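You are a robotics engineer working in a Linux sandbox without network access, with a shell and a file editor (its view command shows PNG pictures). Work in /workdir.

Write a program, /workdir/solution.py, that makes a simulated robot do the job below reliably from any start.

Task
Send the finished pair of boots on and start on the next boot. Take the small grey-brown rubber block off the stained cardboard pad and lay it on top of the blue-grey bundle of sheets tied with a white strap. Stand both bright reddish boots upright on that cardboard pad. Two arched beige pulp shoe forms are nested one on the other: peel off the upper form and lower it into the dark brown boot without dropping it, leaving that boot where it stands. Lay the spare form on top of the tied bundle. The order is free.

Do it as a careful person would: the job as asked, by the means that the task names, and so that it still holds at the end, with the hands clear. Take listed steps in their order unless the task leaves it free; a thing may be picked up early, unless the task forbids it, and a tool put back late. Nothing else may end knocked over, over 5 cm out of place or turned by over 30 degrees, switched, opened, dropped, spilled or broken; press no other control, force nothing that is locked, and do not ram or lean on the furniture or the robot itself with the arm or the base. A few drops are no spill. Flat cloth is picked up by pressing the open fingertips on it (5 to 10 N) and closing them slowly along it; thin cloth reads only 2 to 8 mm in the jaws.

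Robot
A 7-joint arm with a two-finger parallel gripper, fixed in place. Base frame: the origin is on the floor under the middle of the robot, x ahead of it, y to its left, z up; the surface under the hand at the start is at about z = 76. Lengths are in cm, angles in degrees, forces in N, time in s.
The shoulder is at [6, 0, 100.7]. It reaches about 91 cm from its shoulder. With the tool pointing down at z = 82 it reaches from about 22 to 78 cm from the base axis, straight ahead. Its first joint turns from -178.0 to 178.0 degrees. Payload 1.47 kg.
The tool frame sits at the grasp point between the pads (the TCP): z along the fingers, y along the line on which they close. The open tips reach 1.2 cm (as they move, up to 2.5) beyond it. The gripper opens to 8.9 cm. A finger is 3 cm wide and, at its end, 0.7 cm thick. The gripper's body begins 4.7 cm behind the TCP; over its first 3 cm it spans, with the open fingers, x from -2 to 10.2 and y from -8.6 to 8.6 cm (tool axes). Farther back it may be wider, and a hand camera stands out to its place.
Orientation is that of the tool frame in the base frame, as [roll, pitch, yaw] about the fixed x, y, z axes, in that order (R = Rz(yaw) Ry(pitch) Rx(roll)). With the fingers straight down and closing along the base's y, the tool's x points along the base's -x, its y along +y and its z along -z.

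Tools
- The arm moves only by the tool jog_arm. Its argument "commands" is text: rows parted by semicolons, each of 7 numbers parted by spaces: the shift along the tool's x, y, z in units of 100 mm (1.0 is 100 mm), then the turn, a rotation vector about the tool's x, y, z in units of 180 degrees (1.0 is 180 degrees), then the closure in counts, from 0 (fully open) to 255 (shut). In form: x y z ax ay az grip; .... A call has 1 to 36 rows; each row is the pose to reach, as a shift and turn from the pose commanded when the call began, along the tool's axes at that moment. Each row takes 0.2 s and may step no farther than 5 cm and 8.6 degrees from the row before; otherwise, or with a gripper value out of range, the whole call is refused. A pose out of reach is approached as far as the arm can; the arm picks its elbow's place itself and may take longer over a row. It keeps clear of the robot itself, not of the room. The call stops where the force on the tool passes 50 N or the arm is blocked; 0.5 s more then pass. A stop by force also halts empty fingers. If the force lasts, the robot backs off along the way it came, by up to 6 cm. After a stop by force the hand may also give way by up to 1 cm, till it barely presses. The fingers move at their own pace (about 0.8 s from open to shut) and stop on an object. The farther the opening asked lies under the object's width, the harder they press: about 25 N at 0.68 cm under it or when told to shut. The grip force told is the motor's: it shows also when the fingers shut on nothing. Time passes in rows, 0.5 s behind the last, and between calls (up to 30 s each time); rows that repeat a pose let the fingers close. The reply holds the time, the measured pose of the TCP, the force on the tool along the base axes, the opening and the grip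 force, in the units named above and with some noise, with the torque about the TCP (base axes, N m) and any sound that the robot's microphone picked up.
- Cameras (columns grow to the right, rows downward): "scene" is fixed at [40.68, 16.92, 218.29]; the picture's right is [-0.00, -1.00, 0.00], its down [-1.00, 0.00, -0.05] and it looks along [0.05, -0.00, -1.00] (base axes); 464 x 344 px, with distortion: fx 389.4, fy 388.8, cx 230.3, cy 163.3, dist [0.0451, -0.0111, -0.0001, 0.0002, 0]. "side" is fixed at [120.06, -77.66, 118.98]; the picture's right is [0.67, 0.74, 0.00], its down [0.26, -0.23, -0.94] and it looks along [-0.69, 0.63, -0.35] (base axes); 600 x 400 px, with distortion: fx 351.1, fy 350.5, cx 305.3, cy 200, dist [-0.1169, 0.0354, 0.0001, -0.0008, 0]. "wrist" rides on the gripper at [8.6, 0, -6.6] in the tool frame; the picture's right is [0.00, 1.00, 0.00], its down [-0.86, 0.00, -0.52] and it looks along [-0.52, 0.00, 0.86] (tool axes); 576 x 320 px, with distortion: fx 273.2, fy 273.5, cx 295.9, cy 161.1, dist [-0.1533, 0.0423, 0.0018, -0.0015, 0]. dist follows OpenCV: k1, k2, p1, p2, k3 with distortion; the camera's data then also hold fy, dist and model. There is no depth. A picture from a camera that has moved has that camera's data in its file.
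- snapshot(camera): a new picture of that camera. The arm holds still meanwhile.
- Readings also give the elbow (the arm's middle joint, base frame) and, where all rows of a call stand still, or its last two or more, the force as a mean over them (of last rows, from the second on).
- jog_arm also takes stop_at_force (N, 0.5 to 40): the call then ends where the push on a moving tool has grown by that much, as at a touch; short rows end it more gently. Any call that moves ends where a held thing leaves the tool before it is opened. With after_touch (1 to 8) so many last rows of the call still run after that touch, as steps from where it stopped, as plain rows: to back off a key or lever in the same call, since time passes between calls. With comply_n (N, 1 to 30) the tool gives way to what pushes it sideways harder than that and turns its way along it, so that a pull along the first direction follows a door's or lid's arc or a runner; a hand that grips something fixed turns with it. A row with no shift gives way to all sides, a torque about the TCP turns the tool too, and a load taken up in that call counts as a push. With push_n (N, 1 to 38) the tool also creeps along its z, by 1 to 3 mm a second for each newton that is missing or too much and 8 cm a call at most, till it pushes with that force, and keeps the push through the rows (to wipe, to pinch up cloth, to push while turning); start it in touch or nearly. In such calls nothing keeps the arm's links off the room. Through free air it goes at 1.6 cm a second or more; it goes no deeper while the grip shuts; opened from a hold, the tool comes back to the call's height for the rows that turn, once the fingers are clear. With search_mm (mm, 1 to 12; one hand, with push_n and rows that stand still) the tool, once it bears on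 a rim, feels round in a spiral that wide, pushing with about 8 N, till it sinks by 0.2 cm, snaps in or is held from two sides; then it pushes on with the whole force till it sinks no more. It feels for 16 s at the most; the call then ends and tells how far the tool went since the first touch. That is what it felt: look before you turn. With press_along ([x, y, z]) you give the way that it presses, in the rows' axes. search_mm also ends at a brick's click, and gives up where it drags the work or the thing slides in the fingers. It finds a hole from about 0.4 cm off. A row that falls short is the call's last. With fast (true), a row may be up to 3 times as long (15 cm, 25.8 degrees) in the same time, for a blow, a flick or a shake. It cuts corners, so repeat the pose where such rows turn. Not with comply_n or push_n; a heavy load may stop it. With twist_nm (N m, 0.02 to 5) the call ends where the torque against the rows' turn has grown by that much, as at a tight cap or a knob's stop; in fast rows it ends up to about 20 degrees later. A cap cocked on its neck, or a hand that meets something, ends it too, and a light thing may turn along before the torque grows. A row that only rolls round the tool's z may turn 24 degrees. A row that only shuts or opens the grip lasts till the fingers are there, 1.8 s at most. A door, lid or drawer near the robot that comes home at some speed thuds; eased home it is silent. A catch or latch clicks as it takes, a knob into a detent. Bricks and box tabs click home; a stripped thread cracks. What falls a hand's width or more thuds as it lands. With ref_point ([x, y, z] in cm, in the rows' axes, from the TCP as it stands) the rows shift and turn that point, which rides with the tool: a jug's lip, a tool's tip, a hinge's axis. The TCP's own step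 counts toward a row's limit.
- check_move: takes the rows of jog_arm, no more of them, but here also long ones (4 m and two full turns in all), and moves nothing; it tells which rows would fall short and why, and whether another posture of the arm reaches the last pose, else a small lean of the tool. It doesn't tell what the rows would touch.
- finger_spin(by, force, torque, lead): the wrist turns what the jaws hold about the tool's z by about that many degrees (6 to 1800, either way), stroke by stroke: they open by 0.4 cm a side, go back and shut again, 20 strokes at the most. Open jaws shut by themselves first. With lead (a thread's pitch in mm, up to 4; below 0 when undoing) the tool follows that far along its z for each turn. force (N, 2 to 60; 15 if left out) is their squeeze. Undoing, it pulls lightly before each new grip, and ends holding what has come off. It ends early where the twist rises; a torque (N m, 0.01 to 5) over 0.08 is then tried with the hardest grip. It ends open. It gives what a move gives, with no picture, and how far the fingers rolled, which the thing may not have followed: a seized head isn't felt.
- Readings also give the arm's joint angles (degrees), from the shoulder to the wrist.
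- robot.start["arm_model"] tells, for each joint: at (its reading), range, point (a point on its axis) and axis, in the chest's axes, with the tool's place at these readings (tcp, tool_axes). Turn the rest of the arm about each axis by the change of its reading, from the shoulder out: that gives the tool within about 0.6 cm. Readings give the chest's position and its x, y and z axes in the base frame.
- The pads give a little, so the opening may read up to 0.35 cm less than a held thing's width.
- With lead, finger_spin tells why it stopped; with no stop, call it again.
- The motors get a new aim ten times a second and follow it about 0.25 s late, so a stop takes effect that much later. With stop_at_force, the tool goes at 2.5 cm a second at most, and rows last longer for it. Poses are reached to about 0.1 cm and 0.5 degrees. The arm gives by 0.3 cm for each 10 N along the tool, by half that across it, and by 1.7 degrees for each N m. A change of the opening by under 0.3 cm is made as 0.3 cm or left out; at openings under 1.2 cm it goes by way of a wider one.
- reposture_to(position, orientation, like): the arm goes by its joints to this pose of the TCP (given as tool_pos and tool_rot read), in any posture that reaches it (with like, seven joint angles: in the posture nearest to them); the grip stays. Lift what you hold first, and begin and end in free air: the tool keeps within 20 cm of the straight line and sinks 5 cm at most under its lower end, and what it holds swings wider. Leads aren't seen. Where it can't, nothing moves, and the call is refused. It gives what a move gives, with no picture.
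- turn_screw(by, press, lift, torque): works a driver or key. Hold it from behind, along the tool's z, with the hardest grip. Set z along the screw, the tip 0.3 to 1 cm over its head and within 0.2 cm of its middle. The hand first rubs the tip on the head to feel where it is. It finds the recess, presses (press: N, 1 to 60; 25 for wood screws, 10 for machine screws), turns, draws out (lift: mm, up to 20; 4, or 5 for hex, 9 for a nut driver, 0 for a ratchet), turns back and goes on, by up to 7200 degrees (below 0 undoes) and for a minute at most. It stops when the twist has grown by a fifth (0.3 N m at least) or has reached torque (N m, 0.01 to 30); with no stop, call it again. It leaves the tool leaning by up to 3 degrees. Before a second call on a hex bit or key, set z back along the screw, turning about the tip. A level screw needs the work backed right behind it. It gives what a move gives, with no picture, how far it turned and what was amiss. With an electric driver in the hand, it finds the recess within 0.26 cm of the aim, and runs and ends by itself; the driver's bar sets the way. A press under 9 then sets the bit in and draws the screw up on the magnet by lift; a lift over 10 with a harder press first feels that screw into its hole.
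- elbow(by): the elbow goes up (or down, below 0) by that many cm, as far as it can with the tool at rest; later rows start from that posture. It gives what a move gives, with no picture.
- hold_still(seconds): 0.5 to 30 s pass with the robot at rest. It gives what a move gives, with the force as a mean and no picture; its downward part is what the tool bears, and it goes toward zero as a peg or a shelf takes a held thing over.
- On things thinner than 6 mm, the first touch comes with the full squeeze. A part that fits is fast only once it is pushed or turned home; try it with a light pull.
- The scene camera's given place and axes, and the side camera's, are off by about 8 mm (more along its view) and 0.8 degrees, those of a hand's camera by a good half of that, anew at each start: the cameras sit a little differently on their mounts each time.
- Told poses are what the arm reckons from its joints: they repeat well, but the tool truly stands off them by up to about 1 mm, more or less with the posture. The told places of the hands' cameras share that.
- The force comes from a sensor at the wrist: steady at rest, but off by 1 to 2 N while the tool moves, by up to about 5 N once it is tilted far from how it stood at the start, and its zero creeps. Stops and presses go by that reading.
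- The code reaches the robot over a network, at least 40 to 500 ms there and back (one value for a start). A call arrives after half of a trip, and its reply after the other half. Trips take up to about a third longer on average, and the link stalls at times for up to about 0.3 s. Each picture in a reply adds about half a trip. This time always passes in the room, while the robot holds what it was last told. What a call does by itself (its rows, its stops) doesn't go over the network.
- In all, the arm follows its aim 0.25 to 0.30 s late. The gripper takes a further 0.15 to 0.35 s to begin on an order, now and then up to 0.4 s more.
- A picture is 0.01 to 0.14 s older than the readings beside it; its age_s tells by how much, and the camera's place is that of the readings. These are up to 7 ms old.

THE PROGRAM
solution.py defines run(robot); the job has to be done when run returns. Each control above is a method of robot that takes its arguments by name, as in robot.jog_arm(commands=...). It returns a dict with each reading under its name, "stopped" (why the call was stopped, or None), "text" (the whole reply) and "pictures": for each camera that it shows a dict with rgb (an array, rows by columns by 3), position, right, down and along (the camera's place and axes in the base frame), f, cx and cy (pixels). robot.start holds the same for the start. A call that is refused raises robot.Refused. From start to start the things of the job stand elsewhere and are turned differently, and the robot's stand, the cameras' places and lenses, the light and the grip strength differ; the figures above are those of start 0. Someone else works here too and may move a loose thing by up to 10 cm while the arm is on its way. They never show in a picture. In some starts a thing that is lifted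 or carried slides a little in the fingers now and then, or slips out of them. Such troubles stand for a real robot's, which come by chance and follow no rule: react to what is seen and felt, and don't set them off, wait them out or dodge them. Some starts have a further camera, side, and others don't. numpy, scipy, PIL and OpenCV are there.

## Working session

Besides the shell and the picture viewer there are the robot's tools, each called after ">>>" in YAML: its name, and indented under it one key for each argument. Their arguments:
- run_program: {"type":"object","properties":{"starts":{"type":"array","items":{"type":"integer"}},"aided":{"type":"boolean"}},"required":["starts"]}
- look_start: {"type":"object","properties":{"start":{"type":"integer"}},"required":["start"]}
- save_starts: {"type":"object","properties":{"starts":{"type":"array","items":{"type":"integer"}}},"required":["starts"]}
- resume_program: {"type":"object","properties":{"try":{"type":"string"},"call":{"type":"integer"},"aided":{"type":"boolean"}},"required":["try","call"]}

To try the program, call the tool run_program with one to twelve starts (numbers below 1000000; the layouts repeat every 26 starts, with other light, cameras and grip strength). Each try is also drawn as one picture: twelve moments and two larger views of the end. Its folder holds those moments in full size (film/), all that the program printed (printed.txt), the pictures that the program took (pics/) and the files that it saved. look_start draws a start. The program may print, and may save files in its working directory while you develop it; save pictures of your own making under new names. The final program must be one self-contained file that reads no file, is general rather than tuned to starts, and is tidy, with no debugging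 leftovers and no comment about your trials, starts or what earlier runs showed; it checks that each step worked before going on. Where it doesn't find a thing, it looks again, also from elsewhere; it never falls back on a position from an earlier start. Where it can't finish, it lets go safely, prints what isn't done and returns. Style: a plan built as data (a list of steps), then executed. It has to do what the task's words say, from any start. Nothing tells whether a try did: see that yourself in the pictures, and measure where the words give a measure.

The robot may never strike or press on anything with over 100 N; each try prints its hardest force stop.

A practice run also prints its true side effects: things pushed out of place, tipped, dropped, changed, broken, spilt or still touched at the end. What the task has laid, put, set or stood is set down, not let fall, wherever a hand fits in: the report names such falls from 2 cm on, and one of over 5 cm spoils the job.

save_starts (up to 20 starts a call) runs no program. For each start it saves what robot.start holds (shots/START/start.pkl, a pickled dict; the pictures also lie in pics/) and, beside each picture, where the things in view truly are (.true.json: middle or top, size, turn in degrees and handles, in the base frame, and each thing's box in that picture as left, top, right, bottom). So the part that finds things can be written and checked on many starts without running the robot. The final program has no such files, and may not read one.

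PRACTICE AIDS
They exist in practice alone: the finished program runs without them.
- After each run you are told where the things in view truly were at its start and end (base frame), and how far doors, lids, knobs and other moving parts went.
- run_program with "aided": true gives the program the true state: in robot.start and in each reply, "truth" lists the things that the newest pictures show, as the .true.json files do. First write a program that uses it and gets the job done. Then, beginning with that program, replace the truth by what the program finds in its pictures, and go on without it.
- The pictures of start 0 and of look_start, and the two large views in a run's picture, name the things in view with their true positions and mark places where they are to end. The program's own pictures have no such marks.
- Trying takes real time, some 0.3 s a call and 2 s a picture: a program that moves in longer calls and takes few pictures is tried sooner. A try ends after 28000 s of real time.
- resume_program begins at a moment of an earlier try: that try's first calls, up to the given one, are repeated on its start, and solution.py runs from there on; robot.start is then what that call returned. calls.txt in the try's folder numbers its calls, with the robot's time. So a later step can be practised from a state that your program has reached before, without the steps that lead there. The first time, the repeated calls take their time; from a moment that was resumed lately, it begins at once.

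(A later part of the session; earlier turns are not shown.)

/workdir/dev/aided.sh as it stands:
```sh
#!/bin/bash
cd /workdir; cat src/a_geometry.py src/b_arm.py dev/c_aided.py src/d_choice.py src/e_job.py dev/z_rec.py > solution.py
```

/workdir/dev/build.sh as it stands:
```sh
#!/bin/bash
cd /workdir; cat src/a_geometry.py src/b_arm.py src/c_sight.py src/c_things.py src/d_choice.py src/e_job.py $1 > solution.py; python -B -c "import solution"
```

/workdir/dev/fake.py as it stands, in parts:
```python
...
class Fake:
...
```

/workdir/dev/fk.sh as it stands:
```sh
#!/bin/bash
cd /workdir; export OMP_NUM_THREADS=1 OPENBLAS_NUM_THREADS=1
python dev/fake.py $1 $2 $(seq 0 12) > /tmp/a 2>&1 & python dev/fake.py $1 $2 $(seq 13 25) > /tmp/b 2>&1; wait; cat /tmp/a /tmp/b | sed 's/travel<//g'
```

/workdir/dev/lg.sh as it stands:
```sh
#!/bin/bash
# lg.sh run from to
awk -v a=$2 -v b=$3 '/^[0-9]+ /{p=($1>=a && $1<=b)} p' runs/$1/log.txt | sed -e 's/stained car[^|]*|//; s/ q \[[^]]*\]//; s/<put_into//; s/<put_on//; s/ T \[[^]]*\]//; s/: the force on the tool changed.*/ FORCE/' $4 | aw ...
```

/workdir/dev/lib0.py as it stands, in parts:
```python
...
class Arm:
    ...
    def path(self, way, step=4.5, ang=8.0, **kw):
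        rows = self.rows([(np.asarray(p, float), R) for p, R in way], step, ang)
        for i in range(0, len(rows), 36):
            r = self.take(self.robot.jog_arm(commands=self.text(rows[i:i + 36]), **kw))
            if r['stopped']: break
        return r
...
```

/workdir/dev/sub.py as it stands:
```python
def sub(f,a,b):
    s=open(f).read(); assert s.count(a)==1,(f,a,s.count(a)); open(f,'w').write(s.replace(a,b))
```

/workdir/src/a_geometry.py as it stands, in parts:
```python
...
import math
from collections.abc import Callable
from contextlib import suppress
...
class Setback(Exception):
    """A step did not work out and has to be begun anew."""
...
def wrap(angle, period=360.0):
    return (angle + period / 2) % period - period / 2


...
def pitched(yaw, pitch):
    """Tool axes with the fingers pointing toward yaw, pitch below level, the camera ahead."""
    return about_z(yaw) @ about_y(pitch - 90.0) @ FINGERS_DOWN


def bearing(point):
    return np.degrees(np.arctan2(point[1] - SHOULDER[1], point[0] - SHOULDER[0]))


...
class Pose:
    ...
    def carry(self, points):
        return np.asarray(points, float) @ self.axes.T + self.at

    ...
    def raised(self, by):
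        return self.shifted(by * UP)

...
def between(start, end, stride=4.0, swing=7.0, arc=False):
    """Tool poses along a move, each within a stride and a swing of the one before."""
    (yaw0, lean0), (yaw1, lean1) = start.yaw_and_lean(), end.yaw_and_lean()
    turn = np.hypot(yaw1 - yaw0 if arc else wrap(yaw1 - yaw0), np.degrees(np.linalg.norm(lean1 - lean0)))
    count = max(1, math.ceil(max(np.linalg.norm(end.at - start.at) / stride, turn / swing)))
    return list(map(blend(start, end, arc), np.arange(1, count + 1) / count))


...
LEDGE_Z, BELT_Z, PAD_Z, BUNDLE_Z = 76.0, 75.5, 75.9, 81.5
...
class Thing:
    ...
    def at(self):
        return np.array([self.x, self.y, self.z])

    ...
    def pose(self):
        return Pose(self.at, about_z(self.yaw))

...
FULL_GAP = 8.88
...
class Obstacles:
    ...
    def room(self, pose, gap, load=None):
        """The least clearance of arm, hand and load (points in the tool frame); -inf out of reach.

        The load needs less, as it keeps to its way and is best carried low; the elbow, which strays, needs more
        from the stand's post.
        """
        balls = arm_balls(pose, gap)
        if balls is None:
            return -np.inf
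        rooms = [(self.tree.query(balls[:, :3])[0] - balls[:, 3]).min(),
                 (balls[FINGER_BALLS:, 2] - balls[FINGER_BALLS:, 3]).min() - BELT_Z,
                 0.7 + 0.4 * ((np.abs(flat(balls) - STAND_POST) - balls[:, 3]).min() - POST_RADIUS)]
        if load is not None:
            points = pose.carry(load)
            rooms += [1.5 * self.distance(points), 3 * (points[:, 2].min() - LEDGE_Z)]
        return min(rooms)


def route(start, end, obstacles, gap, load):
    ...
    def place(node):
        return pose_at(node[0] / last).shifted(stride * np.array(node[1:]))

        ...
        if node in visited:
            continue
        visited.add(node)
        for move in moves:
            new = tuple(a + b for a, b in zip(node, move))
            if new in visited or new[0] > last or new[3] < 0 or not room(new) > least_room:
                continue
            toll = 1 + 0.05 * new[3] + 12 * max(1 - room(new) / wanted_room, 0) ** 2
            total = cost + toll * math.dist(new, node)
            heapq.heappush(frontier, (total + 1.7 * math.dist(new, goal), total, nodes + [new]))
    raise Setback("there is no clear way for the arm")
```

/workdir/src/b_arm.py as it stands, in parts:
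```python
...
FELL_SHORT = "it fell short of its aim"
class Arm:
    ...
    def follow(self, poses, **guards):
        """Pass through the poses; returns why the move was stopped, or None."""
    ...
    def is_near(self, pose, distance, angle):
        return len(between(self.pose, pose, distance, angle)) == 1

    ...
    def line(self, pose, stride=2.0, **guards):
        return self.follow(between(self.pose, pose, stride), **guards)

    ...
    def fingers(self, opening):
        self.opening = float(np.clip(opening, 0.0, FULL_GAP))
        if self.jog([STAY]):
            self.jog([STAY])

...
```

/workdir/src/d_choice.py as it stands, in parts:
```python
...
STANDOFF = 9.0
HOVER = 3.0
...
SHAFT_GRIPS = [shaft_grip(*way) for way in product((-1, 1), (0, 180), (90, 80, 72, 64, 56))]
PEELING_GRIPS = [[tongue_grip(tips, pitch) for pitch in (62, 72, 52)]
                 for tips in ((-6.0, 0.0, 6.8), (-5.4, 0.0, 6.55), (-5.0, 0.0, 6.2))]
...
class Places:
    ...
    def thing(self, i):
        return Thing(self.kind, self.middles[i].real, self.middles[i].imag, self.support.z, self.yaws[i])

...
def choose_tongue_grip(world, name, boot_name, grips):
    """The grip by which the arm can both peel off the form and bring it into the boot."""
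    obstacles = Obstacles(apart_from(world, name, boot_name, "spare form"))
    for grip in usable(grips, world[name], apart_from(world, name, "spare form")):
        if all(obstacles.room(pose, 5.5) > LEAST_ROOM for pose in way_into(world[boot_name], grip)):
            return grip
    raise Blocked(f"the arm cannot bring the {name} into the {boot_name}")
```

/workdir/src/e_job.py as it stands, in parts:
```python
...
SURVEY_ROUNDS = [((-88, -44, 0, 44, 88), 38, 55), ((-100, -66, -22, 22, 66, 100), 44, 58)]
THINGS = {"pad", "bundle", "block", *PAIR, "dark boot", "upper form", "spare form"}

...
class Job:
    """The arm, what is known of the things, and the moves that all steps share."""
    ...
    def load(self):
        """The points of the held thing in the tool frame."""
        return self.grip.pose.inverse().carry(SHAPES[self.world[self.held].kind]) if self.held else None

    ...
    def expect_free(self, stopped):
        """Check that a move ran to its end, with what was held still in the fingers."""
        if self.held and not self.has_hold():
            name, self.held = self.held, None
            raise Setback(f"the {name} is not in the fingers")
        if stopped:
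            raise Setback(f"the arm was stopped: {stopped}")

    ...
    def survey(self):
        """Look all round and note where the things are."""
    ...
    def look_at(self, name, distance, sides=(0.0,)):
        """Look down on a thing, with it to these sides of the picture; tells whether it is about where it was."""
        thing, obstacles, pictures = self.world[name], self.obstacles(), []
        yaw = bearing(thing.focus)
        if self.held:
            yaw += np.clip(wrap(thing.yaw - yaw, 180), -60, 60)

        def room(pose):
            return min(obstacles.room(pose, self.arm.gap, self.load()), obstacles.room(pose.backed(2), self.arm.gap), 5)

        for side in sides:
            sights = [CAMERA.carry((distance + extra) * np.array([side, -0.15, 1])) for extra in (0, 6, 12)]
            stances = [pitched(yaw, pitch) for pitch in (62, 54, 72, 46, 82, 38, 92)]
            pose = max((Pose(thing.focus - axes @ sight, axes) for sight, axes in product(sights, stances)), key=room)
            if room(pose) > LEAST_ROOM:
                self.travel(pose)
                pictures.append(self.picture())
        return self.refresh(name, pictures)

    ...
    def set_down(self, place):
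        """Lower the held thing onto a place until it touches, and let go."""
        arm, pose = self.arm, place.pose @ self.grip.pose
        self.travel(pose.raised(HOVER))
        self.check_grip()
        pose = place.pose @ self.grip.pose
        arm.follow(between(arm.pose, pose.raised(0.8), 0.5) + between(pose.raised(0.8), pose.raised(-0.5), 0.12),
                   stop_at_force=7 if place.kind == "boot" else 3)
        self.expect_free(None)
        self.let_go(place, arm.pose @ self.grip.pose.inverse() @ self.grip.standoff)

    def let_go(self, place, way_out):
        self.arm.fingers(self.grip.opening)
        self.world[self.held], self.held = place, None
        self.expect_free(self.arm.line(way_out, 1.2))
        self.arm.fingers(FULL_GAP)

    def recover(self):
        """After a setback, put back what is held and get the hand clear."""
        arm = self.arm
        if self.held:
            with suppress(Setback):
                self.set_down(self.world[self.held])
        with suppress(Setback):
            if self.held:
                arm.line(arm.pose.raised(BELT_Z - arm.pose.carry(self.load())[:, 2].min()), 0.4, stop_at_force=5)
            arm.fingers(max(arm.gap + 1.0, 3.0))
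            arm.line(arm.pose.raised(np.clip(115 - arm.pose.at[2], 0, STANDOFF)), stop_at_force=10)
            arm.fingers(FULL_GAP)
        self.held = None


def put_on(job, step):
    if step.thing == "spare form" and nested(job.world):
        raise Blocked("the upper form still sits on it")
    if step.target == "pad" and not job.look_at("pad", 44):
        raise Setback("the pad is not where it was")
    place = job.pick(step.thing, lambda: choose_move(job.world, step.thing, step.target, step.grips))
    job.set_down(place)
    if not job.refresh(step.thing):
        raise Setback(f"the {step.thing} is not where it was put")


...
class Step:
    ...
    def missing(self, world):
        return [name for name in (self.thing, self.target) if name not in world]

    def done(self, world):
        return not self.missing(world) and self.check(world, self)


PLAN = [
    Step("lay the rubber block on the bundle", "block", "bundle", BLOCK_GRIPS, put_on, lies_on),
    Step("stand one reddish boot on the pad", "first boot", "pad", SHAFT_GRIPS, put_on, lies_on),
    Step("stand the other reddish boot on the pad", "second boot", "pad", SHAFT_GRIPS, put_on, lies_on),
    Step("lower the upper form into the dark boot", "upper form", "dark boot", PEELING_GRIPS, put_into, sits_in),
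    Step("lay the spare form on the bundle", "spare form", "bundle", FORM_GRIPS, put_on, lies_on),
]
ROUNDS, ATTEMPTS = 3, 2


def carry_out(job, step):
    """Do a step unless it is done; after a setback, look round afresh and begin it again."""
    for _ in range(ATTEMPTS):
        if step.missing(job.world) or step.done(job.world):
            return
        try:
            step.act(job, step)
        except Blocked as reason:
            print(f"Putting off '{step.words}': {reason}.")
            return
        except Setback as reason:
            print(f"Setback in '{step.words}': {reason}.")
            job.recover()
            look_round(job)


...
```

```bash
cd /workdir && python - <<'E'
import sys; sys.path[:0]=['dev']
from sub import sub
f='src/a_geometry.py'
sub(f,'''0.7 + 0.4 * ((np.abs''','''0.7 * ((np.abs''')
sub(f,'''            total = cost + toll * math.dist(new, node)
            heapq.heappush(frontier, (total + 1.7 * math.dist(new, goal), total, nodes + [new]))''',
'''            total, haste = cost + toll * math.dist(new, node), max(1.7, len(visited) / 1000)
            heapq.heappush(frontier, (total / haste + math.dist(new, goal), total, nodes + [new]))''')
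E
dev/build.sh && time dev/fk.sh 0 -
```

```text
0  m1.0 n157 7s post 0.2 96 look_at<upper | 
1  m1.3 n167 7s 
2  m0.9 n181 8s 
3  m0.8 n163 7s 
4  m0.7 n166 7s 
5  m1.0 n157 7s 
6  m0.7 n157 8s arm 1.4 26 line<pick<block | 
7  m0.1 n161 8s 
8  m0.9 n159 8s 
9  m-0.1 n156 12s 
10  m-0.2 n188 10s arm 1.2 38 set_down<block | 
11  m1.3 n169 9s 
12  m1.4 n151 8s 
13  m0.8 n163 8s 
14  m-0.2 n188 10s wander -17.3 64 square_up<set_down<first | 
15  m1.5 n160 7s 
16  m1.0 n155 7s wander -4.8 3 square_up<survey<look_round | 
17  m1.3 n172 7s 
18  m1.2 n160 7s 
19  m1.1 n160 9s 
20  m0.0 n160 7s 
21  m-1.1 n178 13s 
22  m1.1 n165 7s 
23  m-0.0 n165 8s 
24  m0.8 n170 7s 
25  m0.0 n165 11s wander -4.8 3 square_up<survey<look_round | 
real	1m47.940s
user	3m7.661s
sys	0m23.800s
```

```bash
cd /workdir && python - <<'E'
import sys; sys.path[:0]=['dev']
from sub import sub
f='src/e_job.py'
sub(f,'''        arm.follow(between(arm.pose, pose.raised(0.8), 0.5) + between(pose.raised(0.8), pose.raised(-0.5), 0.12),
                   stop_at_force=7 if place.kind == "boot" else 3)
        self.expect_free(None)
        self.let_go(''','''        arm.follow(between(arm.pose, pose.raised(0.8), 0.5) + between(pose.raised(0.8), pose.raised(-0.5), 0.12),
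                   stop_at_force=TOUCH[place.kind])
        self.expect_free(None)
        if not arm.is_near(pose, 1.6, 6.0):
            arm.line(arm.pose.raised(HOVER), 1.0)
            raise Setback(f"the {self.held} does not come down on its place")
        self.let_go(''')
sub(f,'''THINGS = {''','''TOUCH = {"boot": 7, "block": 3, "form": 3}
THINGS = {''')
s=open(f).read()
a=s.index('    def recover(self):'); b=s.index('def put_on(job')
s=s[:a]+'''    def recover(self):
        """After a setback, put back what is held and get the hand clear; it never lets go in the air."""
        arm = self.arm
        if self.held:
            with suppress(Setback):
                self.set_down(self.world[self.held])
        with suppress(Setback):
            if self.held:
                self.rest_load()
            arm.fingers(max(arm.gap + 1.0, 3.0))
            arm.line(arm.pose.raised(np.clip(115 - arm.pose.at[2], 0, STANDOFF)), stop_at_force=10)
            arm.fingers(FULL_GAP)

    def rest_load(self):
        """Lower the held thing onto whatever is below it."""
        above = self.arm.pose
        below = above.raised(BELT_Z - 1.0 - above.carry(self.load())[:, 2].min())
        if self.arm.line(below, 0.4, stop_at_force=TOUCH[self.world[self.held].kind]) in (None, FELL_SHORT):
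            self.arm.line(above)
            raise Setback("there is nothing to set it on")
        self.held = None


'''+s[b:]
a=s.index('ROUNDS, ATTEMPTS = ')
s=s[:a]+'''ROUNDS, ATTEMPTS = 3, 5


def look_round(job):
    for _ in range(ROUNDS):
        try:
            return job.survey()
        except Setback as reason:
            print(f"Setback in looking round: {reason}.")
            job.recover()


def advance(job, attempts):
    """Attempt the first open step that can be done as things stand; tells whether there was one."""
    for step in PLAN:
        if job.held:
            job.recover()
        if job.held or attempts[step.words] == ATTEMPTS or step.missing(job.world) or step.done(job.world):
            continue
        try:
            step.act(job, step)
        except Blocked as reason:
            print(f"Putting off '{step.words}': {reason}.")
            continue
        except Setback as reason:
            print(f"Setback in '{step.words}': {reason}.")
            job.recover()
            look_round(job)
        attempts[step.words] += 1
        return True
    return False


def run(robot):
    job, attempts = Job(robot), Counter()
    look_round(job)
    for _ in range(ROUNDS):
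        while advance(job, attempts):
            pass
        look_round(job)
        if all(step.done(job.world) for step in PLAN):
            print("All done.")
            return
    for step in PLAN:
        if not step.done(job.world):
            print(f"Not done: {step.words}.", *[f"The {name} was not found." for name in step.missing(job.world)])
'''
open(f,'w').write(s)
sub('src/a_geometry.py','from collections.abc','from collections import Counter\nfrom collections.abc')
for g in('dev/fake.py','dev/z_rec.py'):
    s=open(g).read().replace('carry_out','advance'); open(g,'w').write(s)
E
dev/build.sh && time dev/fk.sh 1 any; dev/fk.sh 2 block
```

```text
0 second boot m0.8 n158 7s 
1 second boot m0.8 n173 11s 
2 block m0.7 n179 9s wander -4.8 3 square_up<survey<look_round | 
3 block m0.8 n158 7s 
4 block m0.9 n166 7s post 0.4 100 look_at<upper | 
5 spare form m0.9 n165 8s views 0.0 100 look_at<peel_off<upper | 
6 dark boot m0.8 n159 8s 
7 dark boot m0.1 n176 11s wander -5.8 4 square_up<survey<look_round | 
8 first boot m0.1 n162 7s wander -4.8 3 square_up<survey<look_round | 
9 dark boot m-0.0 n156 11s post -0.5 95 look_at<upper | 
10 block m-0.0 n172 8s 
11 spare form m1.3 n168 7s 
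12 dark boot m0.9 n155 7s 
13 spare form m0.7 n165 10s 
14 dark boot m-0.6 n184 12s 
15 spare form m1.5 n165 7s 
16 block m0.8 n156 7s 
17 dark boot m-0.0 n190 9s Putting off 'lower the upper form into the dark boot': the arm cannot bring the upper form into the dark boot. Putting off 'lay the spare form on the bundle': the upper form still sits on it.
18 block m1.1 n155 7s 
19 block m1.1 n161 11s 
20 first boot m1.4 n160 8s 
21 dark boot m-1.2 n169 13s post 0.3 52 square_up<pick<first | 
22 dark boot m1.2 n157 7s 
23 block m0.1 n171 12s 
24 spare form m0.1 n168 7s 
25 block m-0.0 n163 11s 
0 block m1.3 n169 7s post -0.3 101 look_at<upper | 
1 block m0.8 n167 7s 
2 block m1.4 n179 8s 
3 block m1.3 n158 7s 
4 block m1.3 n164 7s 
5 block m0.9 n161 7s views 0.0 100 look_at<peel_off<upper | 
6 block m0.7 n155 8s 
7 block m0.1 n162 11s 
8 block m1.4 n158 8s 
9 block m-0.7 n160 12s 
10 block m0.1 n172 10s 
11 block m0.7 n165 8s 
12 block m0.8 n154 10s 
13 block m0.8 n167 10s post 0.4 66 pick<secon | 
14 block m-0.3 n195 10s arm 1.6 40 set_down<block | 
15 block m0.7 n165 7s wander -5.8 4 square_up<survey<look_round | 
16 block m0.9 n155 7s 
17 block m1.4 n166 8s 
18 block m1.2 n155 7s 
19 block m1.1 n158 10s post 0.4 47 pick<first | 
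20 block m-0.3 n157 7s 
21 block m-0.7 n189 20s 
22 block m1.3 n160 7s 
23 block m-0.9 n164 8s post 0.3 101 look_at<upper | 
24 block m0.0 n168 7s 
25 block m-0.1 n165 12s post -0.5 103 look_at<upper | 
real	2m1.265s
user	3m23.334s
sys	0m24.485s
```

```bash
cd /workdir && python dev/fake.py 2 block 5 v | sed -n 92,108p; cat > /tmp/d14.py <<'E'
import sys; sys.path[:0]=['dev','.']
from fake import *
# feasibility statistics for the form step with moved things
for which in ('dark boot','spare form'):
  for i in range(26):
    bad=[]
    for seed in range(30):
        F=Fake(i,np.random.default_rng([seed,i]),which); W=F.W
        W={k:t for k,t in W.items() if k not in ('first boot','second boot','block')}
        try: choose_tongue_grip(W,'upper form','dark boot',PEELING_GRIPS[0])
        except Blocked:
            t=W[which]; bad.append((round(math.hypot(t.x-6,t.y)),round(bearing(t.at)),round(wrap(t.yaw-bearing(t.at)))))
    if bad: print(which,i,len(bad),bad[:5])
E
python /tmp/d14.py
```

```text
93 fingers<close_gently<pinch_lightly<pick<peel_off<upper [ 23.6 -57.3  85.1] [ -84   33    3   94   32   58 -110]
94 fingers<close_gently<pinch_lightly<pick<peel_off<upper [ 23.6 -57.3  85.1] [ -84   33    3   94   32   58 -110]
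95 fingers<pinch_lightly<pick<peel_off<upper [ 23.6 -57.3  85.1] [ -84   33    3   94   32   58 -110]
96 fingers<pinch_lightly<pick<peel_off<upper [ 23.6 -57.3  85.1] [ -84   33    3   94   32   58 -110]
97 line<pick<peel_off<upper [ 23.6 -57.3  88.1] [ -84   31    2   93   31   62 -108]
98 fingers<close_gently<has_hold<expect_free<pick<peel_off<upper [ 23.6 -57.3  88.1] [ -84   31    2   93   31   62 -108]
99 line<peel_off<upper [ 23.6 -57.3  96.1] [ -84   26    2   87   29   71 -103]
100 travel<look_at<upper [ 28.1 -35.7 106.1] [-73 -15   7 119  16  74 -80]
101 travel<look_at<upper [ 27.4 -28.1 109.9] [-72 -27  11 122  13  83 -73]
102 square_up<travel<look_at<upper [ 27.4 -28.1 109.9] [-58 -27   0 122   7  82 -68]
103 travel<look_at<upper [ 36.9  -6.7 109.8] [-47 -35  24 124  14  89 -37]
104 square_up<travel<look_at<upper [ 36.9  -6.7 109.9] [-12 -31   0 124   0  87 -22]
105 travel<look_at<upper [ 25.8  -1.5 109.8] [-10 -52   3 135   2  99 -18]
106 travel<upper [ 30.  -14.5 114.5] [-14 -28  -7 113  -9 105 -32]
107 feel_along<upper [ 30.  -14.5 114.5] [-14 -28  -7 113  -9 105 -32]
108 feel_along<upper [ 31.3 -14.2 112.7] [-13  -4   0  99 -20 126 -28]
109 line<feel_along<upper [ 31.7 -14.2 108.7] [-13  -3  -1 105 -18 120 -26]
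dark boot 3 6 [(49, 23, -15), (50, 31, -9), (50, 25, 5), (49, 22, -6), (50, 28, -5)]
dark boot 17 2 [(30, 15, -174), (31, 22, 177)]
dark boot 22 3 [(47, 15, -15), (48, 18, -13), (48, 18, -21)]
dark boot 24 9 [(47, -28, 2), (47, -42, 5), (48, -34, -13), (49, -32, -3), (47, -45, -7)]
spare form 5 5 [(67, -67, 97), (69, -70, 95), (67, -69, 103), (65, -68, 102), (70, -68, 97)]
spare form 14 1 [(35, -79, 21)]
spare form 17 2 [(37, -46, 40), (38, -47, 32)]
```

```bash
cd /workdir && python - <<'E'
import sys; sys.path[:0]=['dev']
from sub import sub
f='src/e_job.py'
sub(f,'''        yaw = bearing(thing.focus)
        if self.held:
            yaw += np.clip(wrap(thing.yaw - yaw, 180), -60, 60)
''','''        outward = bearing(thing.focus)
        turns = [np.clip(wrap(thing.yaw - outward, 180), -60, 60), 0] if self.held else [0]
''')
sub(f,'''            stances = [pitched(yaw, pitch) for pitch in (62, 54, 72, 46, 82, 38, 92)]
''','''            stances = [pitched(outward + turn, pitch) for turn in turns for pitch in (62, 54, 72, 46, 82, 38, 92)]
''')
sub('src/d_choice.py','(62, 72, 52)','(62, 72, 52, 43)')
E
dev/build.sh && python /tmp/d14.py; python dev/fake.py 2 block 5; dev/build.sh dev/z_rec.py
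```

```text
dark boot 3 1 [(50, 28, -5)]
spare form 5 5 [(67, -67, 97), (69, -70, 95), (67, -69, 103), (65, -68, 102), (70, -68, 97)]
spare form 14 1 [(35, -79, 21)]
spare form 17 2 [(37, -46, 40), (38, -47, 32)]
5 block m0.9 n164 7s 
```

>>> run_program:
  starts: [1041,1046,1050,1052,1053,1054,1055,1056,1057,1061,1063,1065]

```text
start 1041: the program ran to its end; ended at 347 s after 211 calls; force stops 0; side effects: none; picture: runs/047_start1041/film.png
truly, at the start (base frame, cm): crepe rubber block middle [43.1, -66.8, 77.0], turned 41.0 degrees; tied sheet bundle top [71.2, 17.6, 81.5], turned -140.0 degrees; reddish right boot middle [15.6, -38.7, 85.8], turned -68.0 degrees; stained cardboard pad middle [48.9, -55.2, 75.7], turned 41.0 degrees; reddish left boot middle [23.8, -33.5, 85.9], turned -61.0 degrees; pulp shoe form middle [3.3, -47.2, 81.3], turned -35.0 degrees; dark right boot middle [36.6, -17.6, 85.8], turned -70.0 degrees; pulp shoe form middle [3.3, -47.2, 80.9], turned -35.0 degrees
truly, at the end (base frame, cm): crepe rubber block middle [80.0, 22.7, 82.6], turned 130.0 degrees; tied sheet bundle top [71.2, 17.6, 81.5], turned -140.0 degrees; reddish right boot middle [43.9, -59.6, 85.7], turned 1.0 degrees; stained cardboard pad middle [49.0, -55.2, 75.7], turned 41.0 degrees; reddish left boot middle [57.4, -47.9, 85.7], turned -6.0 degrees; pulp shoe form middle [35.9, -15.9, 86.8], turned -70.0 degrees; dark right boot middle [36.6, -17.6, 85.8], turned -70.0 degrees; pulp shoe form middle [66.4, 13.9, 86.4], turned 176.0 degrees
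truly, parts that move: ledge stop button slides from 0 (shut) to 4 (open) mm: -0 at the start, -0 to -0 on the way, -0 at the end
!STOP 113 fingers<close_gently<pinch_lightly<pick<peel_off stopped in row 1: the held thing left the tool; the commanded pose is 
!GRIP 180 spare form [ 0.  0. -0.  0.  0.  0.]
All done.

start 1046: the program ran to its end; ended at 443 s after 266 calls; force stops 0; side effects: none; picture: runs/047_start1046/film.png
truly, at the start (base frame, cm): crepe rubber block middle [77.3, 49.9, 77.0], turned 143.0 degrees; tied sheet bundle top [2.0, 57.3, 81.5], turned -38.0 degrees; reddish right boot middle [49.3, 12.0, 85.8], turned 22.0 degrees; stained cardboard pad middle [64.8, 53.2, 75.7], turned 143.0 degrees; reddish left boot middle [44.1, 20.2, 85.9], turned 29.0 degrees; pulp shoe form middle [57.8, -0.2, 81.3], turned 55.0 degrees; dark right boot middle [26.4, 35.5, 85.8], turned -132.0 degrees; pulp shoe form middle [57.8, -0.3, 80.9], turned 55.0 degrees
truly, at the end (base frame, cm): crepe rubber block middle [77.4, 49.9, 77.0], turned 143.0 degrees; tied sheet bundle top [2.0, 57.3, 81.5], turned -38.0 degrees; reddish right boot middle [68.0, 44.1, 85.7], turned -33.0 degrees; stained cardboard pad middle [64.8, 53.2, 75.7], turned 143.0 degrees; reddish left boot middle [56.3, 60.2, 85.7], turned 9.0 degrees; pulp shoe form middle [27.6, 37.0, 86.7], turned -131.0 degrees; dark right boot middle [26.4, 35.6, 85.8], turned -131.0 degrees; pulp shoe form middle [6.6, 53.8, 86.4], turned -82.0 degrees
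Putting off 'lay the rubber block on the bundle': the hand cannot get at the block.
Putting off 'lay the rubber block on the bundle': the hand cannot get at the block.
Putting off 'lay the rubber block on the bundle': the hand cannot get at the block.
Putting off 'lay the rubber block on the bundle': the hand cannot get at the block.
!GRIP 156 spare form [ 0. -0. -0.  0.  0. -0.]
Putting off 'lay the rubber block on the bundle': the hand cannot get at the block.
Putting off 'lay the rubber block on the bundle': the hand cannot get at the block.
Putting off 'lay the rubber block on the bundle': the hand cannot get at the block.
Not done: lay the rubber block on the bundle.

start 1050: the program ran to its end; ended at 370 s after 233 calls; force stops 0; side effects: none; picture: runs/047_start1050/film.png
truly, at the start (base frame, cm): crepe rubber block middle [44.2, -75.4, 77.0], turned 66.0 degrees; tied sheet bundle top [76.7, 21.6, 81.5], turned 106.0 degrees; reddish right boot middle [22.7, -31.6, 85.8], turned -68.0 degrees; stained cardboard pad middle [44.6, -62.4, 75.7], turned 66.0 degrees; reddish left boot middle [30.8, -26.4, 85.9], turned -61.0 degrees; pulp shoe form middle [10.4, -40.2, 81.3], turned -35.0 degrees; dark right boot middle [46.4, -3.8, 85.8], turned 138.0 degrees; pulp shoe form middle [10.3, -40.1, 80.9], turned -35.0 degrees
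truly, at the end (base frame, cm): crepe rubber block middle [78.3, 30.8, 82.6], turned 105.0 degrees; tied sheet bundle top [76.7, 21.6, 81.5], turned 106.0 degrees; reddish right boot middle [48.3, -54.0, 85.7], turned 107.0 degrees; stained cardboard pad middle [44.5, -62.4, 75.7], turned 66.0 degrees; reddish left boot middle [37.0, -67.5, 85.7], turned -105.0 degrees; pulp shoe form middle [47.8, -5.0, 86.7], turned 139.0 degrees; dark right boot middle [46.4, -3.8, 85.8], turned 138.0 degrees; pulp shoe form middle [78.4, 14.2, 86.4], turned 165.0 degrees
All done.

start 1052: the program ran to its end; ended at 437 s after 286 calls; force stops 0; side effects: none; picture: runs/047_start1052/film.png
truly, at the start (base frame, cm): crepe rubber block middle [48.1, 59.2, 77.0], turned -47.0 degrees; tied sheet bundle top [0.7, 57.0, 81.5], turned -47.0 degrees; reddish right boot middle [45.7, 15.6, 85.8], turned 22.0 degrees; stained cardboard pad middle [59.9, 53.8, 75.7], turned -47.0 degrees; reddish left boot middle [40.6, 23.8, 85.9], turned 29.0 degrees; pulp shoe form middle [54.3, 3.3, 81.3], turned 55.0 degrees; dark right boot middle [26.0, 34.6, 85.8], turned 55.0 degrees; pulp shoe form middle [54.3, 3.3, 80.9], turned 55.0 degrees
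truly, at the end (base frame, cm): crepe rubber block middle [-7.5, 63.4, 82.6], turned 44.0 degrees; tied sheet bundle top [0.7, 57.0, 81.5], turned -47.0 degrees; reddish right boot middle [64.5, 48.9, 85.7], turned 97.0 degrees; stained cardboard pad middle [60.0, 53.8, 75.7], turned -47.0 degrees; reddish left boot middle [51.2, 63.9, 85.7], turned 82.0 degrees; pulp shoe form middle [25.0, 33.0, 86.8], turned 55.0 degrees; dark right boot middle [26.0, 34.6, 85.8], turned 55.0 degrees; pulp shoe form middle [4.9, 53.1, 86.4], turned -91.0 degrees
!UNSEEN 120 spare form
!STOP 149 fingers<close_gently<has_hold<expect_free<pick stopped in row 1: the held thing left the tool; the commanded pose is 
Setback in 'lower the upper form into the dark boot': the upper form is not in the fingers.
!GRIP 259 spare form [ 0. -0. -0.  0. -0.  0.]
All done.

start 1053: the program ran to its end; ended at 352 s after 197 calls; force stops 0; side effects: form next broken; picture: runs/047_start1053/film.png
truly, at the start (base frame, cm): crepe rubber block middle [92.3, -14.3, 77.0], turned 97.0 degrees; tied sheet bundle top [39.5, 56.9, 81.5], turned 65.0 degrees; reddish right boot middle [43.3, -11.4, 85.8], turned -23.0 degrees; stained cardboard pad middle [85.8, -3.0, 75.7], turned 97.0 degrees; reddish left boot middle [45.4, -1.3, 85.9], turned -21.0 degrees; pulp shoe form middle [40.8, -26.0, 81.3], turned 10.0 degrees; dark right boot middle [42.9, 16.1, 85.8], turned 10.0 degrees; pulp shoe form middle [40.7, -26.1, 80.9], turned 10.0 degrees
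truly, at the end (base frame, cm): crepe rubber block middle [41.7, 67.4, 82.6], turned 155.0 degrees; tied sheet bundle top [39.5, 56.9, 81.5], turned 65.0 degrees; reddish right boot middle [86.1, -12.7, 85.7], turned -46.0 degrees; stained cardboard pad middle [85.8, -3.0, 75.7], turned 97.0 degrees; reddish left boot middle [84.5, 7.2, 85.7], turned -36.0 degrees; pulp shoe form middle [40.9, 15.8, 86.8], turned 10.0 degrees; dark right boot middle [42.8, 16.1, 85.8], turned 10.0 degrees; pulp shoe form middle [36.6, 51.9, 86.4], turned -160.0 degrees
!SOUND 170 fingers<close_gently<has_hold<expect_free<travel ['heard: crack']
!GRIP 171 spare form [ 0. -0. -0.  0.  0.  0.]
All done.

start 1054: the program ran to its end; ended at 407 s after 229 calls; force stops 0; side effects: none; picture: runs/047_start1054/film.png
truly, at the start (base frame, cm): crepe rubber block middle [38.7, -76.2, 77.0], turned 28.0 degrees; tied sheet bundle top [63.0, 12.9, 81.5], turned -134.0 degrees; reddish right boot middle [22.7, -31.6, 85.8], turned -68.0 degrees; stained cardboard pad middle [47.0, -66.2, 75.7], turned 28.0 degrees; reddish left boot middle [30.8, -26.4, 85.9], turned -61.0 degrees; pulp shoe form middle [10.4, -40.2, 81.3], turned -35.0 degrees; dark right boot middle [42.1, -12.5, 85.8], turned 142.0 degrees
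truly, at the end (base frame, cm): crepe rubber block middle [71.2, 18.7, 82.6], turned 135.0 degrees; tied sheet bundle top [63.0, 12.9, 81.5], turned -134.0 degrees; reddish right boot middle [37.7, -68.5, 85.7], turned -179.0 degrees; stained cardboard pad middle [47.0, -66.2, 75.7], turned 28.0 degrees; reddish left boot middle [56.6, -60.0, 85.7], turned -17.0 degrees; pulp shoe form middle [43.7, -13.7, 86.8], turned 142.0 degrees; dark right boot middle [42.1, -12.5, 85.8], turned 142.0 degrees; pulp shoe form middle [58.7, 8.7, 86.4], turned -178.0 degrees
!STOP 128 fingers<close_gently<pinch_lightly<pick<peel_off stopped in row 1: the held thing left the tool; the commanded pose is 
!GRIP 200 spare form [ 0.  0. -0.  0.  0. -0.]
All done.

start 1055: the program ran to its end; ended at 499 s after 279 calls; force stops 0; side effects: none; picture: runs/047_start1055/film.png
truly, at the start (base frame, cm): crepe rubber block middle [83.3, -24.3, 77.0], turned 78.0 degrees; tied sheet bundle top [41.9, 50.9, 81.5], turned -35.0 degrees; reddish right boot middle [43.4, -26.3, 85.8], turned -23.0 degrees; stained cardboard pad middle [81.0, -11.5, 75.7], turned 78.0 degrees; reddish left boot middle [45.5, -16.9, 85.9], turned -16.0 degrees; pulp shoe form middle [40.7, -41.1, 81.3], turned 10.0 degrees; dark right boot middle [45.1, 8.2, 85.8], turned 55.0 degrees; pulp shoe form middle [40.7, -41.1, 80.9], turned 10.0 degrees
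truly, at the end (base frame, cm): crepe rubber block middle [37.7, 58.7, 82.6], turned 145.0 degrees; tied sheet bundle top [41.9, 50.9, 81.5], turned -35.0 degrees; reddish right boot middle [79.0, -20.2, 85.7], turned 40.0 degrees; stained cardboard pad middle [81.1, -11.5, 75.7], turned 78.0 degrees; reddish left boot middle [83.4, -0.7, 85.7], turned 33.0 degrees; pulp shoe form middle [43.9, 6.5, 86.9], turned 56.0 degrees; dark right boot middle [45.0, 8.2, 85.8], turned 55.0 degrees; pulp shoe form middle [48.4, 46.1, 86.4], turned -154.0 degrees
truly, parts that move: ledge stop button slides from 0 (shut) to 4 (open) mm: -0 at the start, -0 to -0 on the way, -0 at the end
!UNSEEN 114 spare form
!STOP 140 fingers<close_gently<has_hold<expect_free<pick stopped in row 1: the held thing left the tool; the commanded pose is 
Setback in 'lower the upper form into the dark boot': the upper form is not in the fingers.
!GRIP 205 upper form [ 0. -0. -0. -0. -0.  0.]
!GRIP 252 spare form [ 0. -0. -0. -0.  0. -0.]
All done.

start 1056: the program ran to its end; ended at 290 s after 185 calls; force stops 0; side effects: none; picture: runs/047_start1056/film.png
truly, at the start (base frame, cm): crepe rubber block middle [85.2, 7.5, 77.0], turned -113.0 degrees; tied sheet bundle top [38.1, 58.6, 81.5], turned -56.0 degrees; reddish right boot middle [43.4, -21.3, 85.8], turned -23.0 degrees; stained cardboard pad middle [85.2, -5.5, 75.7], turned -113.0 degrees; reddish left boot middle [45.5, -11.9, 85.9], turned -16.0 degrees; pulp shoe form middle [40.8, -36.0, 81.3], turned 10.0 degrees; dark right boot middle [43.0, 6.1, 85.8], turned 10.0 degrees; pulp shoe form middle [40.7, -36.1, 80.9], turned 10.0 degrees
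truly, at the end (base frame, cm): crepe rubber block middle [31.6, 64.5, 82.6], turned -26.0 degrees; tied sheet bundle top [38.1, 58.6, 81.5], turned -56.0 degrees; reddish right boot middle [81.4, -14.2, 85.7], turned 30.0 degrees; stained cardboard pad middle [85.2, -5.5, 75.7], turned -113.0 degrees; reddish left boot middle [88.5, 3.0, 85.7], turned 32.0 degrees; pulp shoe form middle [41.3, 5.5, 86.6], turned 9.0 degrees; dark right boot middle [43.0, 6.1, 85.8], turned 10.0 degrees; pulp shoe form middle [42.3, 52.2, 86.4], turned 65.0 degrees
All done.

start 1057: the program ran to its end; ended at 300 s after 199 calls; force stops 0; side effects: none; picture: runs/047_start1057/film.png
truly, at the start (base frame, cm): crepe rubber block middle [70.6, -1.1, 77.0], turned -102.0 degrees; tied sheet bundle top [32.3, 59.7, 81.5], turned 64.0 degrees; reddish right boot middle [38.4, -16.3, 85.8], turned -23.0 degrees; stained cardboard pad middle [73.1, -13.9, 75.7], turned -102.0 degrees; reddish left boot middle [40.5, -6.9, 85.9], turned -16.0 degrees; pulp shoe form middle [35.8, -31.0, 81.3], turned 10.0 degrees; dark right boot middle [38.6, 13.9, 85.8], turned -157.0 degrees; pulp shoe form middle [35.7, -31.1, 80.9], turned 10.0 degrees
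truly, at the end (base frame, cm): crepe rubber block middle [38.1, 68.6, 82.6], turned -26.0 degrees; tied sheet bundle top [32.3, 59.7, 81.5], turned 64.0 degrees; reddish right boot middle [71.1, -23.3, 85.7], turned 39.0 degrees; stained cardboard pad middle [73.1, -13.9, 75.7], turned -102.0 degrees; reddish left boot middle [75.0, -4.9, 85.7], turned 38.0 degrees; pulp shoe form middle [40.5, 15.0, 86.9], turned -157.0 degrees; dark right boot middle [38.7, 14.0, 85.8], turned -156.0 degrees; pulp shoe form middle [29.3, 54.9, 86.4], turned -71.0 degrees
!GRIP 172 spare form [ 0. -0. -0.  0.  0. -0.]
All done.

start 1061: the program ran to its end; ended at 398 s after 214 calls; force stops 0; side effects: none; picture: runs/047_start1061/film.png
truly, at the start (base frame, cm): crepe rubber block middle [48.2, -67.4, 77.0], turned -169.0 degrees; tied sheet bundle top [74.7, 23.5, 81.5], turned 49.0 degrees; reddish right boot middle [15.6, -38.7, 85.8], turned -68.0 degrees; stained cardboard pad middle [37.2, -74.5, 75.7], turned -169.0 degrees; reddish left boot middle [23.8, -33.5, 85.9], turned -61.0 degrees; pulp shoe form middle [3.3, -47.2, 81.3], turned -35.0 degrees; dark right boot middle [34.6, -18.9, 85.8], turned -35.0 degrees
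truly, at the end (base frame, cm): crepe rubber block middle [82.7, 30.3, 82.6], turned -41.0 degrees; tied sheet bundle top [74.7, 23.5, 81.5], turned 49.0 degrees; reddish right boot middle [39.2, -74.3, 85.7], turned -44.0 degrees; stained cardboard pad middle [37.2, -74.5, 75.7], turned -169.0 degrees; reddish left boot middle [23.5, -76.2, 85.7], turned -41.0 degrees; pulp shoe form middle [33.0, -17.9, 86.7], turned -35.0 degrees; dark right boot middle [34.6, -18.9, 85.8], turned -35.0 degrees; pulp shoe form middle [70.7, 19.6, 86.4], turned -176.0 degrees
truly, parts that move: ledge stop button slides from 0 (shut) to 4 (open) mm: -0 at the start, -0 to -0 on the way, -0 at the end
All done.

start 1063: the program ran to its end; ended at 355 s after 211 calls; force stops 0; side effects: none; picture: runs/047_start1063/film.png
truly, at the start (base frame, cm): crepe rubber block middle [53.0, -68.3, 77.0], turned 68.0 degrees; tied sheet bundle top [77.6, 21.3, 81.5], turned 76.0 degrees; reddish right boot middle [22.7, -31.6, 85.8], turned -68.0 degrees; stained cardboard pad middle [52.9, -55.3, 75.7], turned 68.0 degrees; reddish left boot middle [30.8, -26.4, 85.9], turned -61.0 degrees; pulp shoe form middle [10.4, -40.2, 81.3], turned -35.0 degrees; dark right boot middle [41.7, -11.9, 85.8], turned -35.0 degrees; pulp shoe form middle [10.3, -40.1, 80.9], turned -35.0 degrees
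truly, at the end (base frame, cm): crepe rubber block middle [81.4, 29.4, 82.6], turned 121.0 degrees; tied sheet bundle top [77.6, 21.3, 81.5], turned 76.0 degrees; reddish right boot middle [53.1, -55.1, 85.7], turned -62.0 degrees; stained cardboard pad middle [52.9, -55.3, 75.7], turned 68.0 degrees; reddish left boot middle [57.7, -43.1, 85.7], turned -62.0 degrees; pulp shoe form middle [40.1, -10.8, 86.8], turned -34.0 degrees; dark right boot middle [41.7, -11.9, 85.8], turned -35.0 degrees; pulp shoe form middle [75.1, 12.3, 86.4], turned 166.0 degrees
All done.

start 1065: the program ran to its end; ended at 356 s after 196 calls; force stops 0; side effects: none; picture: runs/047_start1065/film.png
truly, at the start (base frame, cm): crepe rubber block middle [80.5, -11.2, 77.0], turned -100.0 degrees; tied sheet bundle top [36.6, 54.0, 81.5], turned 119.0 degrees; reddish right boot middle [38.4, -26.3, 85.8], turned -23.0 degrees; stained cardboard pad middle [83.3, -23.9, 75.7], turned -100.0 degrees; reddish left boot middle [40.5, -16.9, 85.9], turned -16.0 degrees; pulp shoe form middle [35.7, -41.1, 81.3], turned 10.0 degrees; dark right boot middle [34.5, 7.4, 85.8], turned -61.0 degrees; pulp shoe form middle [35.7, -41.1, 80.9], turned 10.0 degrees
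truly, at the end (base frame, cm): crepe rubber block middle [31.0, 60.2, 82.6], turned -31.0 degrees; tied sheet bundle top [36.6, 54.0, 81.5], turned 119.0 degrees; reddish right boot middle [81.6, -34.0, 85.7], turned -65.0 degrees; stained cardboard pad middle [83.3, -23.9, 75.7], turned -100.0 degrees; reddish left boot middle [85.7, -11.0, 85.7], turned 30.0 degrees; pulp shoe form middle [33.3, 9.3, 85.7], turned -61.0 degrees; dark right boot middle [34.4, 7.5, 85.8], turned -61.0 degrees; pulp shoe form middle [40.6, 47.1, 86.4], turned 59.0 degrees
truly, parts that move: ledge stop button slides from 0 (shut) to 4 (open) mm: -0 at the start, -0 to -0 on the way, -0 at the end
All done.
```

```bash
cd /workdir && W=200 dev/lg.sh 047_start1053 152 182; echo; W=200 dev/lg.sh 047_start1052 106 152
```

```text
152 line<pick t 277.0 [39.66, -26.24, 87.68] F [0.2, -0.1, 0.2] gap 8.88 0.0 
153 line<pick t 280.8 [39.59, -26.13, 80.5] F [-0.1, 0.3, -0.2] gap 8.88 0.1 
154 fingers<pinch_lightly<pick t 282.4 [39.59, -26.12, 80.5] F [-0.2, 0.4, 0.0] gap 6.22 0.0 
155 fingers<close_gently<pinch_lightly<pick t 284.1 [39.59, -26.12, 80.5] F [0.1, 0.3, -0.1] gap 5.88 0.1 
156 fingers<close_gently<pinch_lightly<pick t 285.6 [39.59, -26.12, 80.52] F [-0.2, 0.1, -0.1] gap 5.81 8.7 
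157 fingers<pinch_lightly<pick t 287.2 [39.59, -26.12, 80.51] F [0.0, 0.1, -0.3] gap 6.1 0.2 
158 fingers<pinch_lightly<pick t 288.6 [39.59, -26.12, 80.52] F [-0.1, 0.3, 0.0] gap 5.81 7.5 
159 line<pick t 290.4 [39.68, -26.2, 83.41] F [0.0, 0.0, -0.2] gap 5.81 7.4 
160 fingers<close_gently<has_hold<expect_free<pick t 292.4 [39.69, -26.2, 83.39] F [0.1, 0.4, -0.5] gap 5.7 14.9 
161 cruise<travel<set_down t 295.0 [51.98, -11.23, 84.8] F [0.4, 0.4, -0.2] gap 5.7 15.0 
162 square_up<cruise<travel<set_down t 296.3 [51.9, -11.21, 84.79] F [-0.3, 0.3, -0.6] gap 5.7 15.0 
163 cruise<travel<set_down t 298.7 [57.1, 1.08, 86.83] F [-0.1, 0.2, -0.3] gap 5.7 14.9 
164 square_up<cruise<travel<set_down t 299.9 [57.05, 1.07, 86.79] F [0.1, 0.5, -0.2] gap 5.7 15.0 
165 cruise<travel<set_down t 302.3 [53.68, 23.21, 93.41] F [0.0, 0.1, -0.3] gap 5.7 15.2 
166 square_up<cruise<travel<set_down t 303.5 [53.59, 23.33, 93.46] F [0.1, 0.2, -0.4] gap 5.7 15.1 
167 cruise<travel<set_down t 305.9 [42.42, 45.32, 91.65] F [-0.1, 0.1, 0.1] gap 5.7 14.6 
168 square_up<cruise<travel<set_down t 307.2 [42.32, 45.36, 91.69] F [-0.1, 0.1, -0.3] gap 5.62 14.8 
169 cruise<travel<set_down t 308.9 [37.52, 52.19, 88.84] F [-0.1, 0.2, -0.3] gap 5.62 14.9 
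170 fingers<close_gently<has_hold<expect_free<travel t 311.0 [37.53, 52.26, 88.91] F [0.1, 0.2, -0.1] gap 5.4 16.3  heard: crack
171 picture<check_grip<set_down shot 25
#grip spare form [ 0. -0. -0.  0.  0.  0.]
172 set_down t 315.1 [37.69, 52.26, 86.08] F [0.0, 0.1, 0.6] gap 5.4 16.6 stopped in row 14 FORCE
173 fingers<let_go<set_down t 316.7 [37.69, 52.26, 86.08] F [-0.2, 0.6, 0.2] gap 8.88 0.1 
174 line<let_go<set_down t 319.5 [37.67, 52.25, 97.11] F [-0.3, 0.2, -0.3] gap 8.88 0.1 
175 fingers<let_go<set_down t 320.5 [37.69, 52.24, 97.08] F [-0.2, 0.2, -0.2] gap 8.88 0.2 
176 picture<refresh shot 26
#seen spare form [  36.58   51.96   81.5  -161.7 ]
177 cruise<travel<survey t 323.6 [21.88, 48.26, 114.63] F [-0.4, -0.1, 0.2] gap 8.88 0.0 
178 square_up<cruise<travel<survey<look_round t 324.8 [21.87, 48.28, 114.64] F [0.1, -0.2, 0.1] gap 8.88 0.0 
179 cruise<travel<survey t 327.2 [9.76, 40.44, 132.29] F [0.7, 0.1, -1.4] gap 8.88 0.1 
180 cruise<travel<survey t 328.4 [7.37, 38.01, 136.74] F [0.7, 0.3, -1.5] gap 8.88 0.1 
181 picture<survey<look_round shot 27
182 cruise<travel<survey t 331.4 [28.95, 30.19, 136.57] F [0.3, -0.5, -1.1] gap 8.88 0.1 

106 picture<refresh<pick<peel_off shot 18
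#seen upper form [54.39  3.53 76.4  54.86]
107 fingers<pick<peel_off t 175.2 [50.41, -2.31, 94.07] F [-0.1, -0.2, 0.3] gap 7.4 0.0 
108 line<pick<peel_off t 176.2 [50.41, -2.17, 90.87] F [-0.1, -0.1, 0.2] gap 7.4 0.0 
109 line<pick<peel_off t 179.2 [50.36, -2.17, 85.1] F [-0.3, -0.2, 0.4] gap 7.4 0.0 
110 fingers<pinch_lightly<pick<peel_off t 180.7 [50.35, -2.19, 85.07] F [-0.3, 0.1, 0.3] gap 5.88 0.2 
111 fingers<close_gently<pinch_lightly<pick<peel_off t 182.0 [50.35, -2.2, 85.07] F [-0.2, 0.1, 0.3] gap 5.6 0.0 
112 fingers<close_gently<pinch_lightly<pick<peel_off t 183.4 [50.35, -2.2, 85.08] F [-0.2, 0.1, 0.4] gap 5.4 3.0 
113 fingers<pinch_lightly<pick<peel_off t 184.8 [50.35, -2.2, 85.07] F [-0.4, 0.3, 0.4] gap 5.76 0.1 
114 fingers<pinch_lightly<pick<peel_off t 186.2 [50.35, -2.2, 85.08] F [-0.3, 0.0, 0.5] gap 5.4 9.1 
115 line<pick<peel_off t 187.9 [50.37, -2.22, 88.0] F [-0.4, 0.0, 0.2] gap 5.4 9.7 
116 fingers<close_gently<has_hold<expect_free<pick t 189.7 [50.37, -2.22, 87.99] F [-0.4, 0.0, 0.2] gap 5.36 17.2 
117 line<peel_off t 191.9 [50.35, -2.2, 96.04] F [-0.3, 0.1, 0.3] gap 5.36 16.7 
118 picture<check_grip<peel_off shot 19
#grip upper form [ 0.29  0.02  0.16  0.15 -2.52 -0.24]
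119 cruise<travel<look_at<peel_off t 194.0 [64.32, -12.4, 98.39] F [-0.1, -0.4, 0.6] gap 5.36 16.6 
120 picture<look_at<peel_off shot 20
121 cruise<travel<set_down<peel_off t 200.8 [43.17, -11.89, 98.53] F [-0.3, -0.1, 0.3] gap 5.32 16.1 
122 square_up<cruise<travel<set_down<peel_off t 201.8 [43.19, -11.87, 98.54] F [-0.3, 0.2, 0.3] gap 5.32 16.2 
123 cruise<travel<set_down<peel_off t 204.0 [48.0, -2.17, 90.86] F [-0.1, -0.3, 0.2] gap 5.32 16.3 
124 cruise<travel<set_down<peel_off t 204.8 [50.6, -1.85, 88.29] F [-0.3, -0.1, 0.6] gap 5.32 16.1 
125 square_up<cruise<travel<set_down<peel_off t 205.9 [50.56, -1.85, 88.31] F [-0.1, 0.0, 0.5] gap 5.32 15.8 
126 picture<check_grip<set_down<peel_off shot 21
#grip upper form [ 0.08  0.01  0.11  0.21  0.26 -0.23]
127 set_down<peel_off t 209.9 [50.55, -1.89, 85.15] F [0.1, 0.1, 0.9] gap 5.32 16.3 stopped in row 16 FORCE
128 fingers<let_go<set_down<peel_off t 211.1 [50.55, -1.88, 85.15] F [-0.1, 0.2, 0.6] gap 7.4 0.0 
129 line<let_go<set_down<peel_off t 213.3 [50.68, -1.58, 94.11] F [-0.2, 0.0, 0.5] gap 7.4 0.0 
130 fingers<let_go<set_down<peel_off t 214.6 [50.71, -1.46, 94.15] F [-0.2, -0.1, 0.3] gap 8.88 0.0 
131 cruise<travel<look_at<peel_off t 216.8 [47.7, 2.47, 94.56] F [-0.1, 0.2, 0.5] gap 8.88 0.1 
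132 square_up<cruise<travel<look_at<peel_off t 218.2 [47.63, 2.53, 94.6] F [-0.1, 0.0, 0.7] gap 8.88 0.1 
133 cruise<travel<look_at<peel_off t 219.0 [47.25, 3.02, 94.76] F [0.0, 0.1, 1.0] gap 8.88 0.0 
134 picture<look_at<peel_off shot 22
#seen upper form [54.6   3.85 76.4  54.9 ]
135 cruise<travel<pick<peel_off t 221.6 [50.57, -0.79, 93.95] F [-0.3, 0.3, 0.4] gap 8.88 0.1 
136 square_up<cruise<travel<pick<peel_off t 223.2 [50.51, -0.82, 93.9] F [0.0, -0.2, 0.6] gap 8.88 0.0 
137 cruise<travel<pick<peel_off t 224.1 [50.94, -1.43, 93.84] F [-0.3, -0.2, 0.6] gap 8.88 0.1 
138 picture<refresh<pick<peel_off shot 23
#seen upper form [54.52  3.89 76.4  55.24]
139 fingers<pick<peel_off t 225.7 [50.94, -1.44, 93.83] F [-0.3, -0.3, 0.6] gap 7.4 0.1 
140 line<pick<peel_off t 226.7 [50.88, -1.27, 90.66] F [0.1, 0.1, 0.8] gap 7.4 0.0 
141 line<pick<peel_off t 229.7 [50.89, -1.38, 84.8] F [-0.2, -0.1, 0.5] gap 7.4 0.1 
142 fingers<pinch_lightly<pick<peel_off t 230.9 [50.89, -1.38, 84.79] F [-0.2, 0.0, 0.6] gap 5.88 0.0 
143 fingers<close_gently<pinch_lightly<pick<peel_off t 232.3 [50.89, -1.38, 84.79] F [-0.2, -0.1, 0.6] gap 5.6 0.0 
144 fingers<close_gently<pinch_lightly<pick<peel_off t 233.7 [50.89, -1.38, 84.79] F [-0.2, 0.0, 0.6] gap 5.52 7.1 
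145 fingers<pinch_lightly<pick<peel_off t 235.1 [50.89, -1.38, 84.79] F [-0.2, 0.0, 0.5] gap 5.84 0.0 
146 fingers<pinch_lightly<pick<peel_off t 236.3 [50.89, -1.38, 84.8] F [-0.1, 0.0, 0.5] gap 5.52 9.0 
147 line<pick<peel_off t 238.1 [50.85, -1.43, 87.83] F [-0.2, -0.1, 0.6] gap 5.52 9.2 
148 fingers<close_gently<has_hold<expect_free<pick t 239.4 [50.86, -1.43, 87.83] F [-0.2, -0.1, 0.7] gap 5.32 16.1 
149 fingers<close_gently<has_hold<expect_free<pick t 240.5 [50.84, -1.41, 87.82] F [-0.3, 0.3, 0.6] gap 4.44 0.1 stopped in row 1: the held thing left the tool; the commanded pose is now the measured 
150 fingers<close_gently<has_hold<expect_free<pick t 241.4 [50.87, -1.46, 87.83] F [-0.1, 0.3, 0.7] gap 4.6 0.0 
151 fingers<close_gently<has_hold<expect_free<pick t 242.8 [50.87, -1.45, 87.82] F [-0.1, 0.3, 0.6] gap 4.32 0.0 
152 fingers<close_gently<has_hold<expect_free<pick t 244.1 [50.87, -1.45, 87.82] F [-0.1, 0.3, 0.6] gap 4.0 0.1 
```

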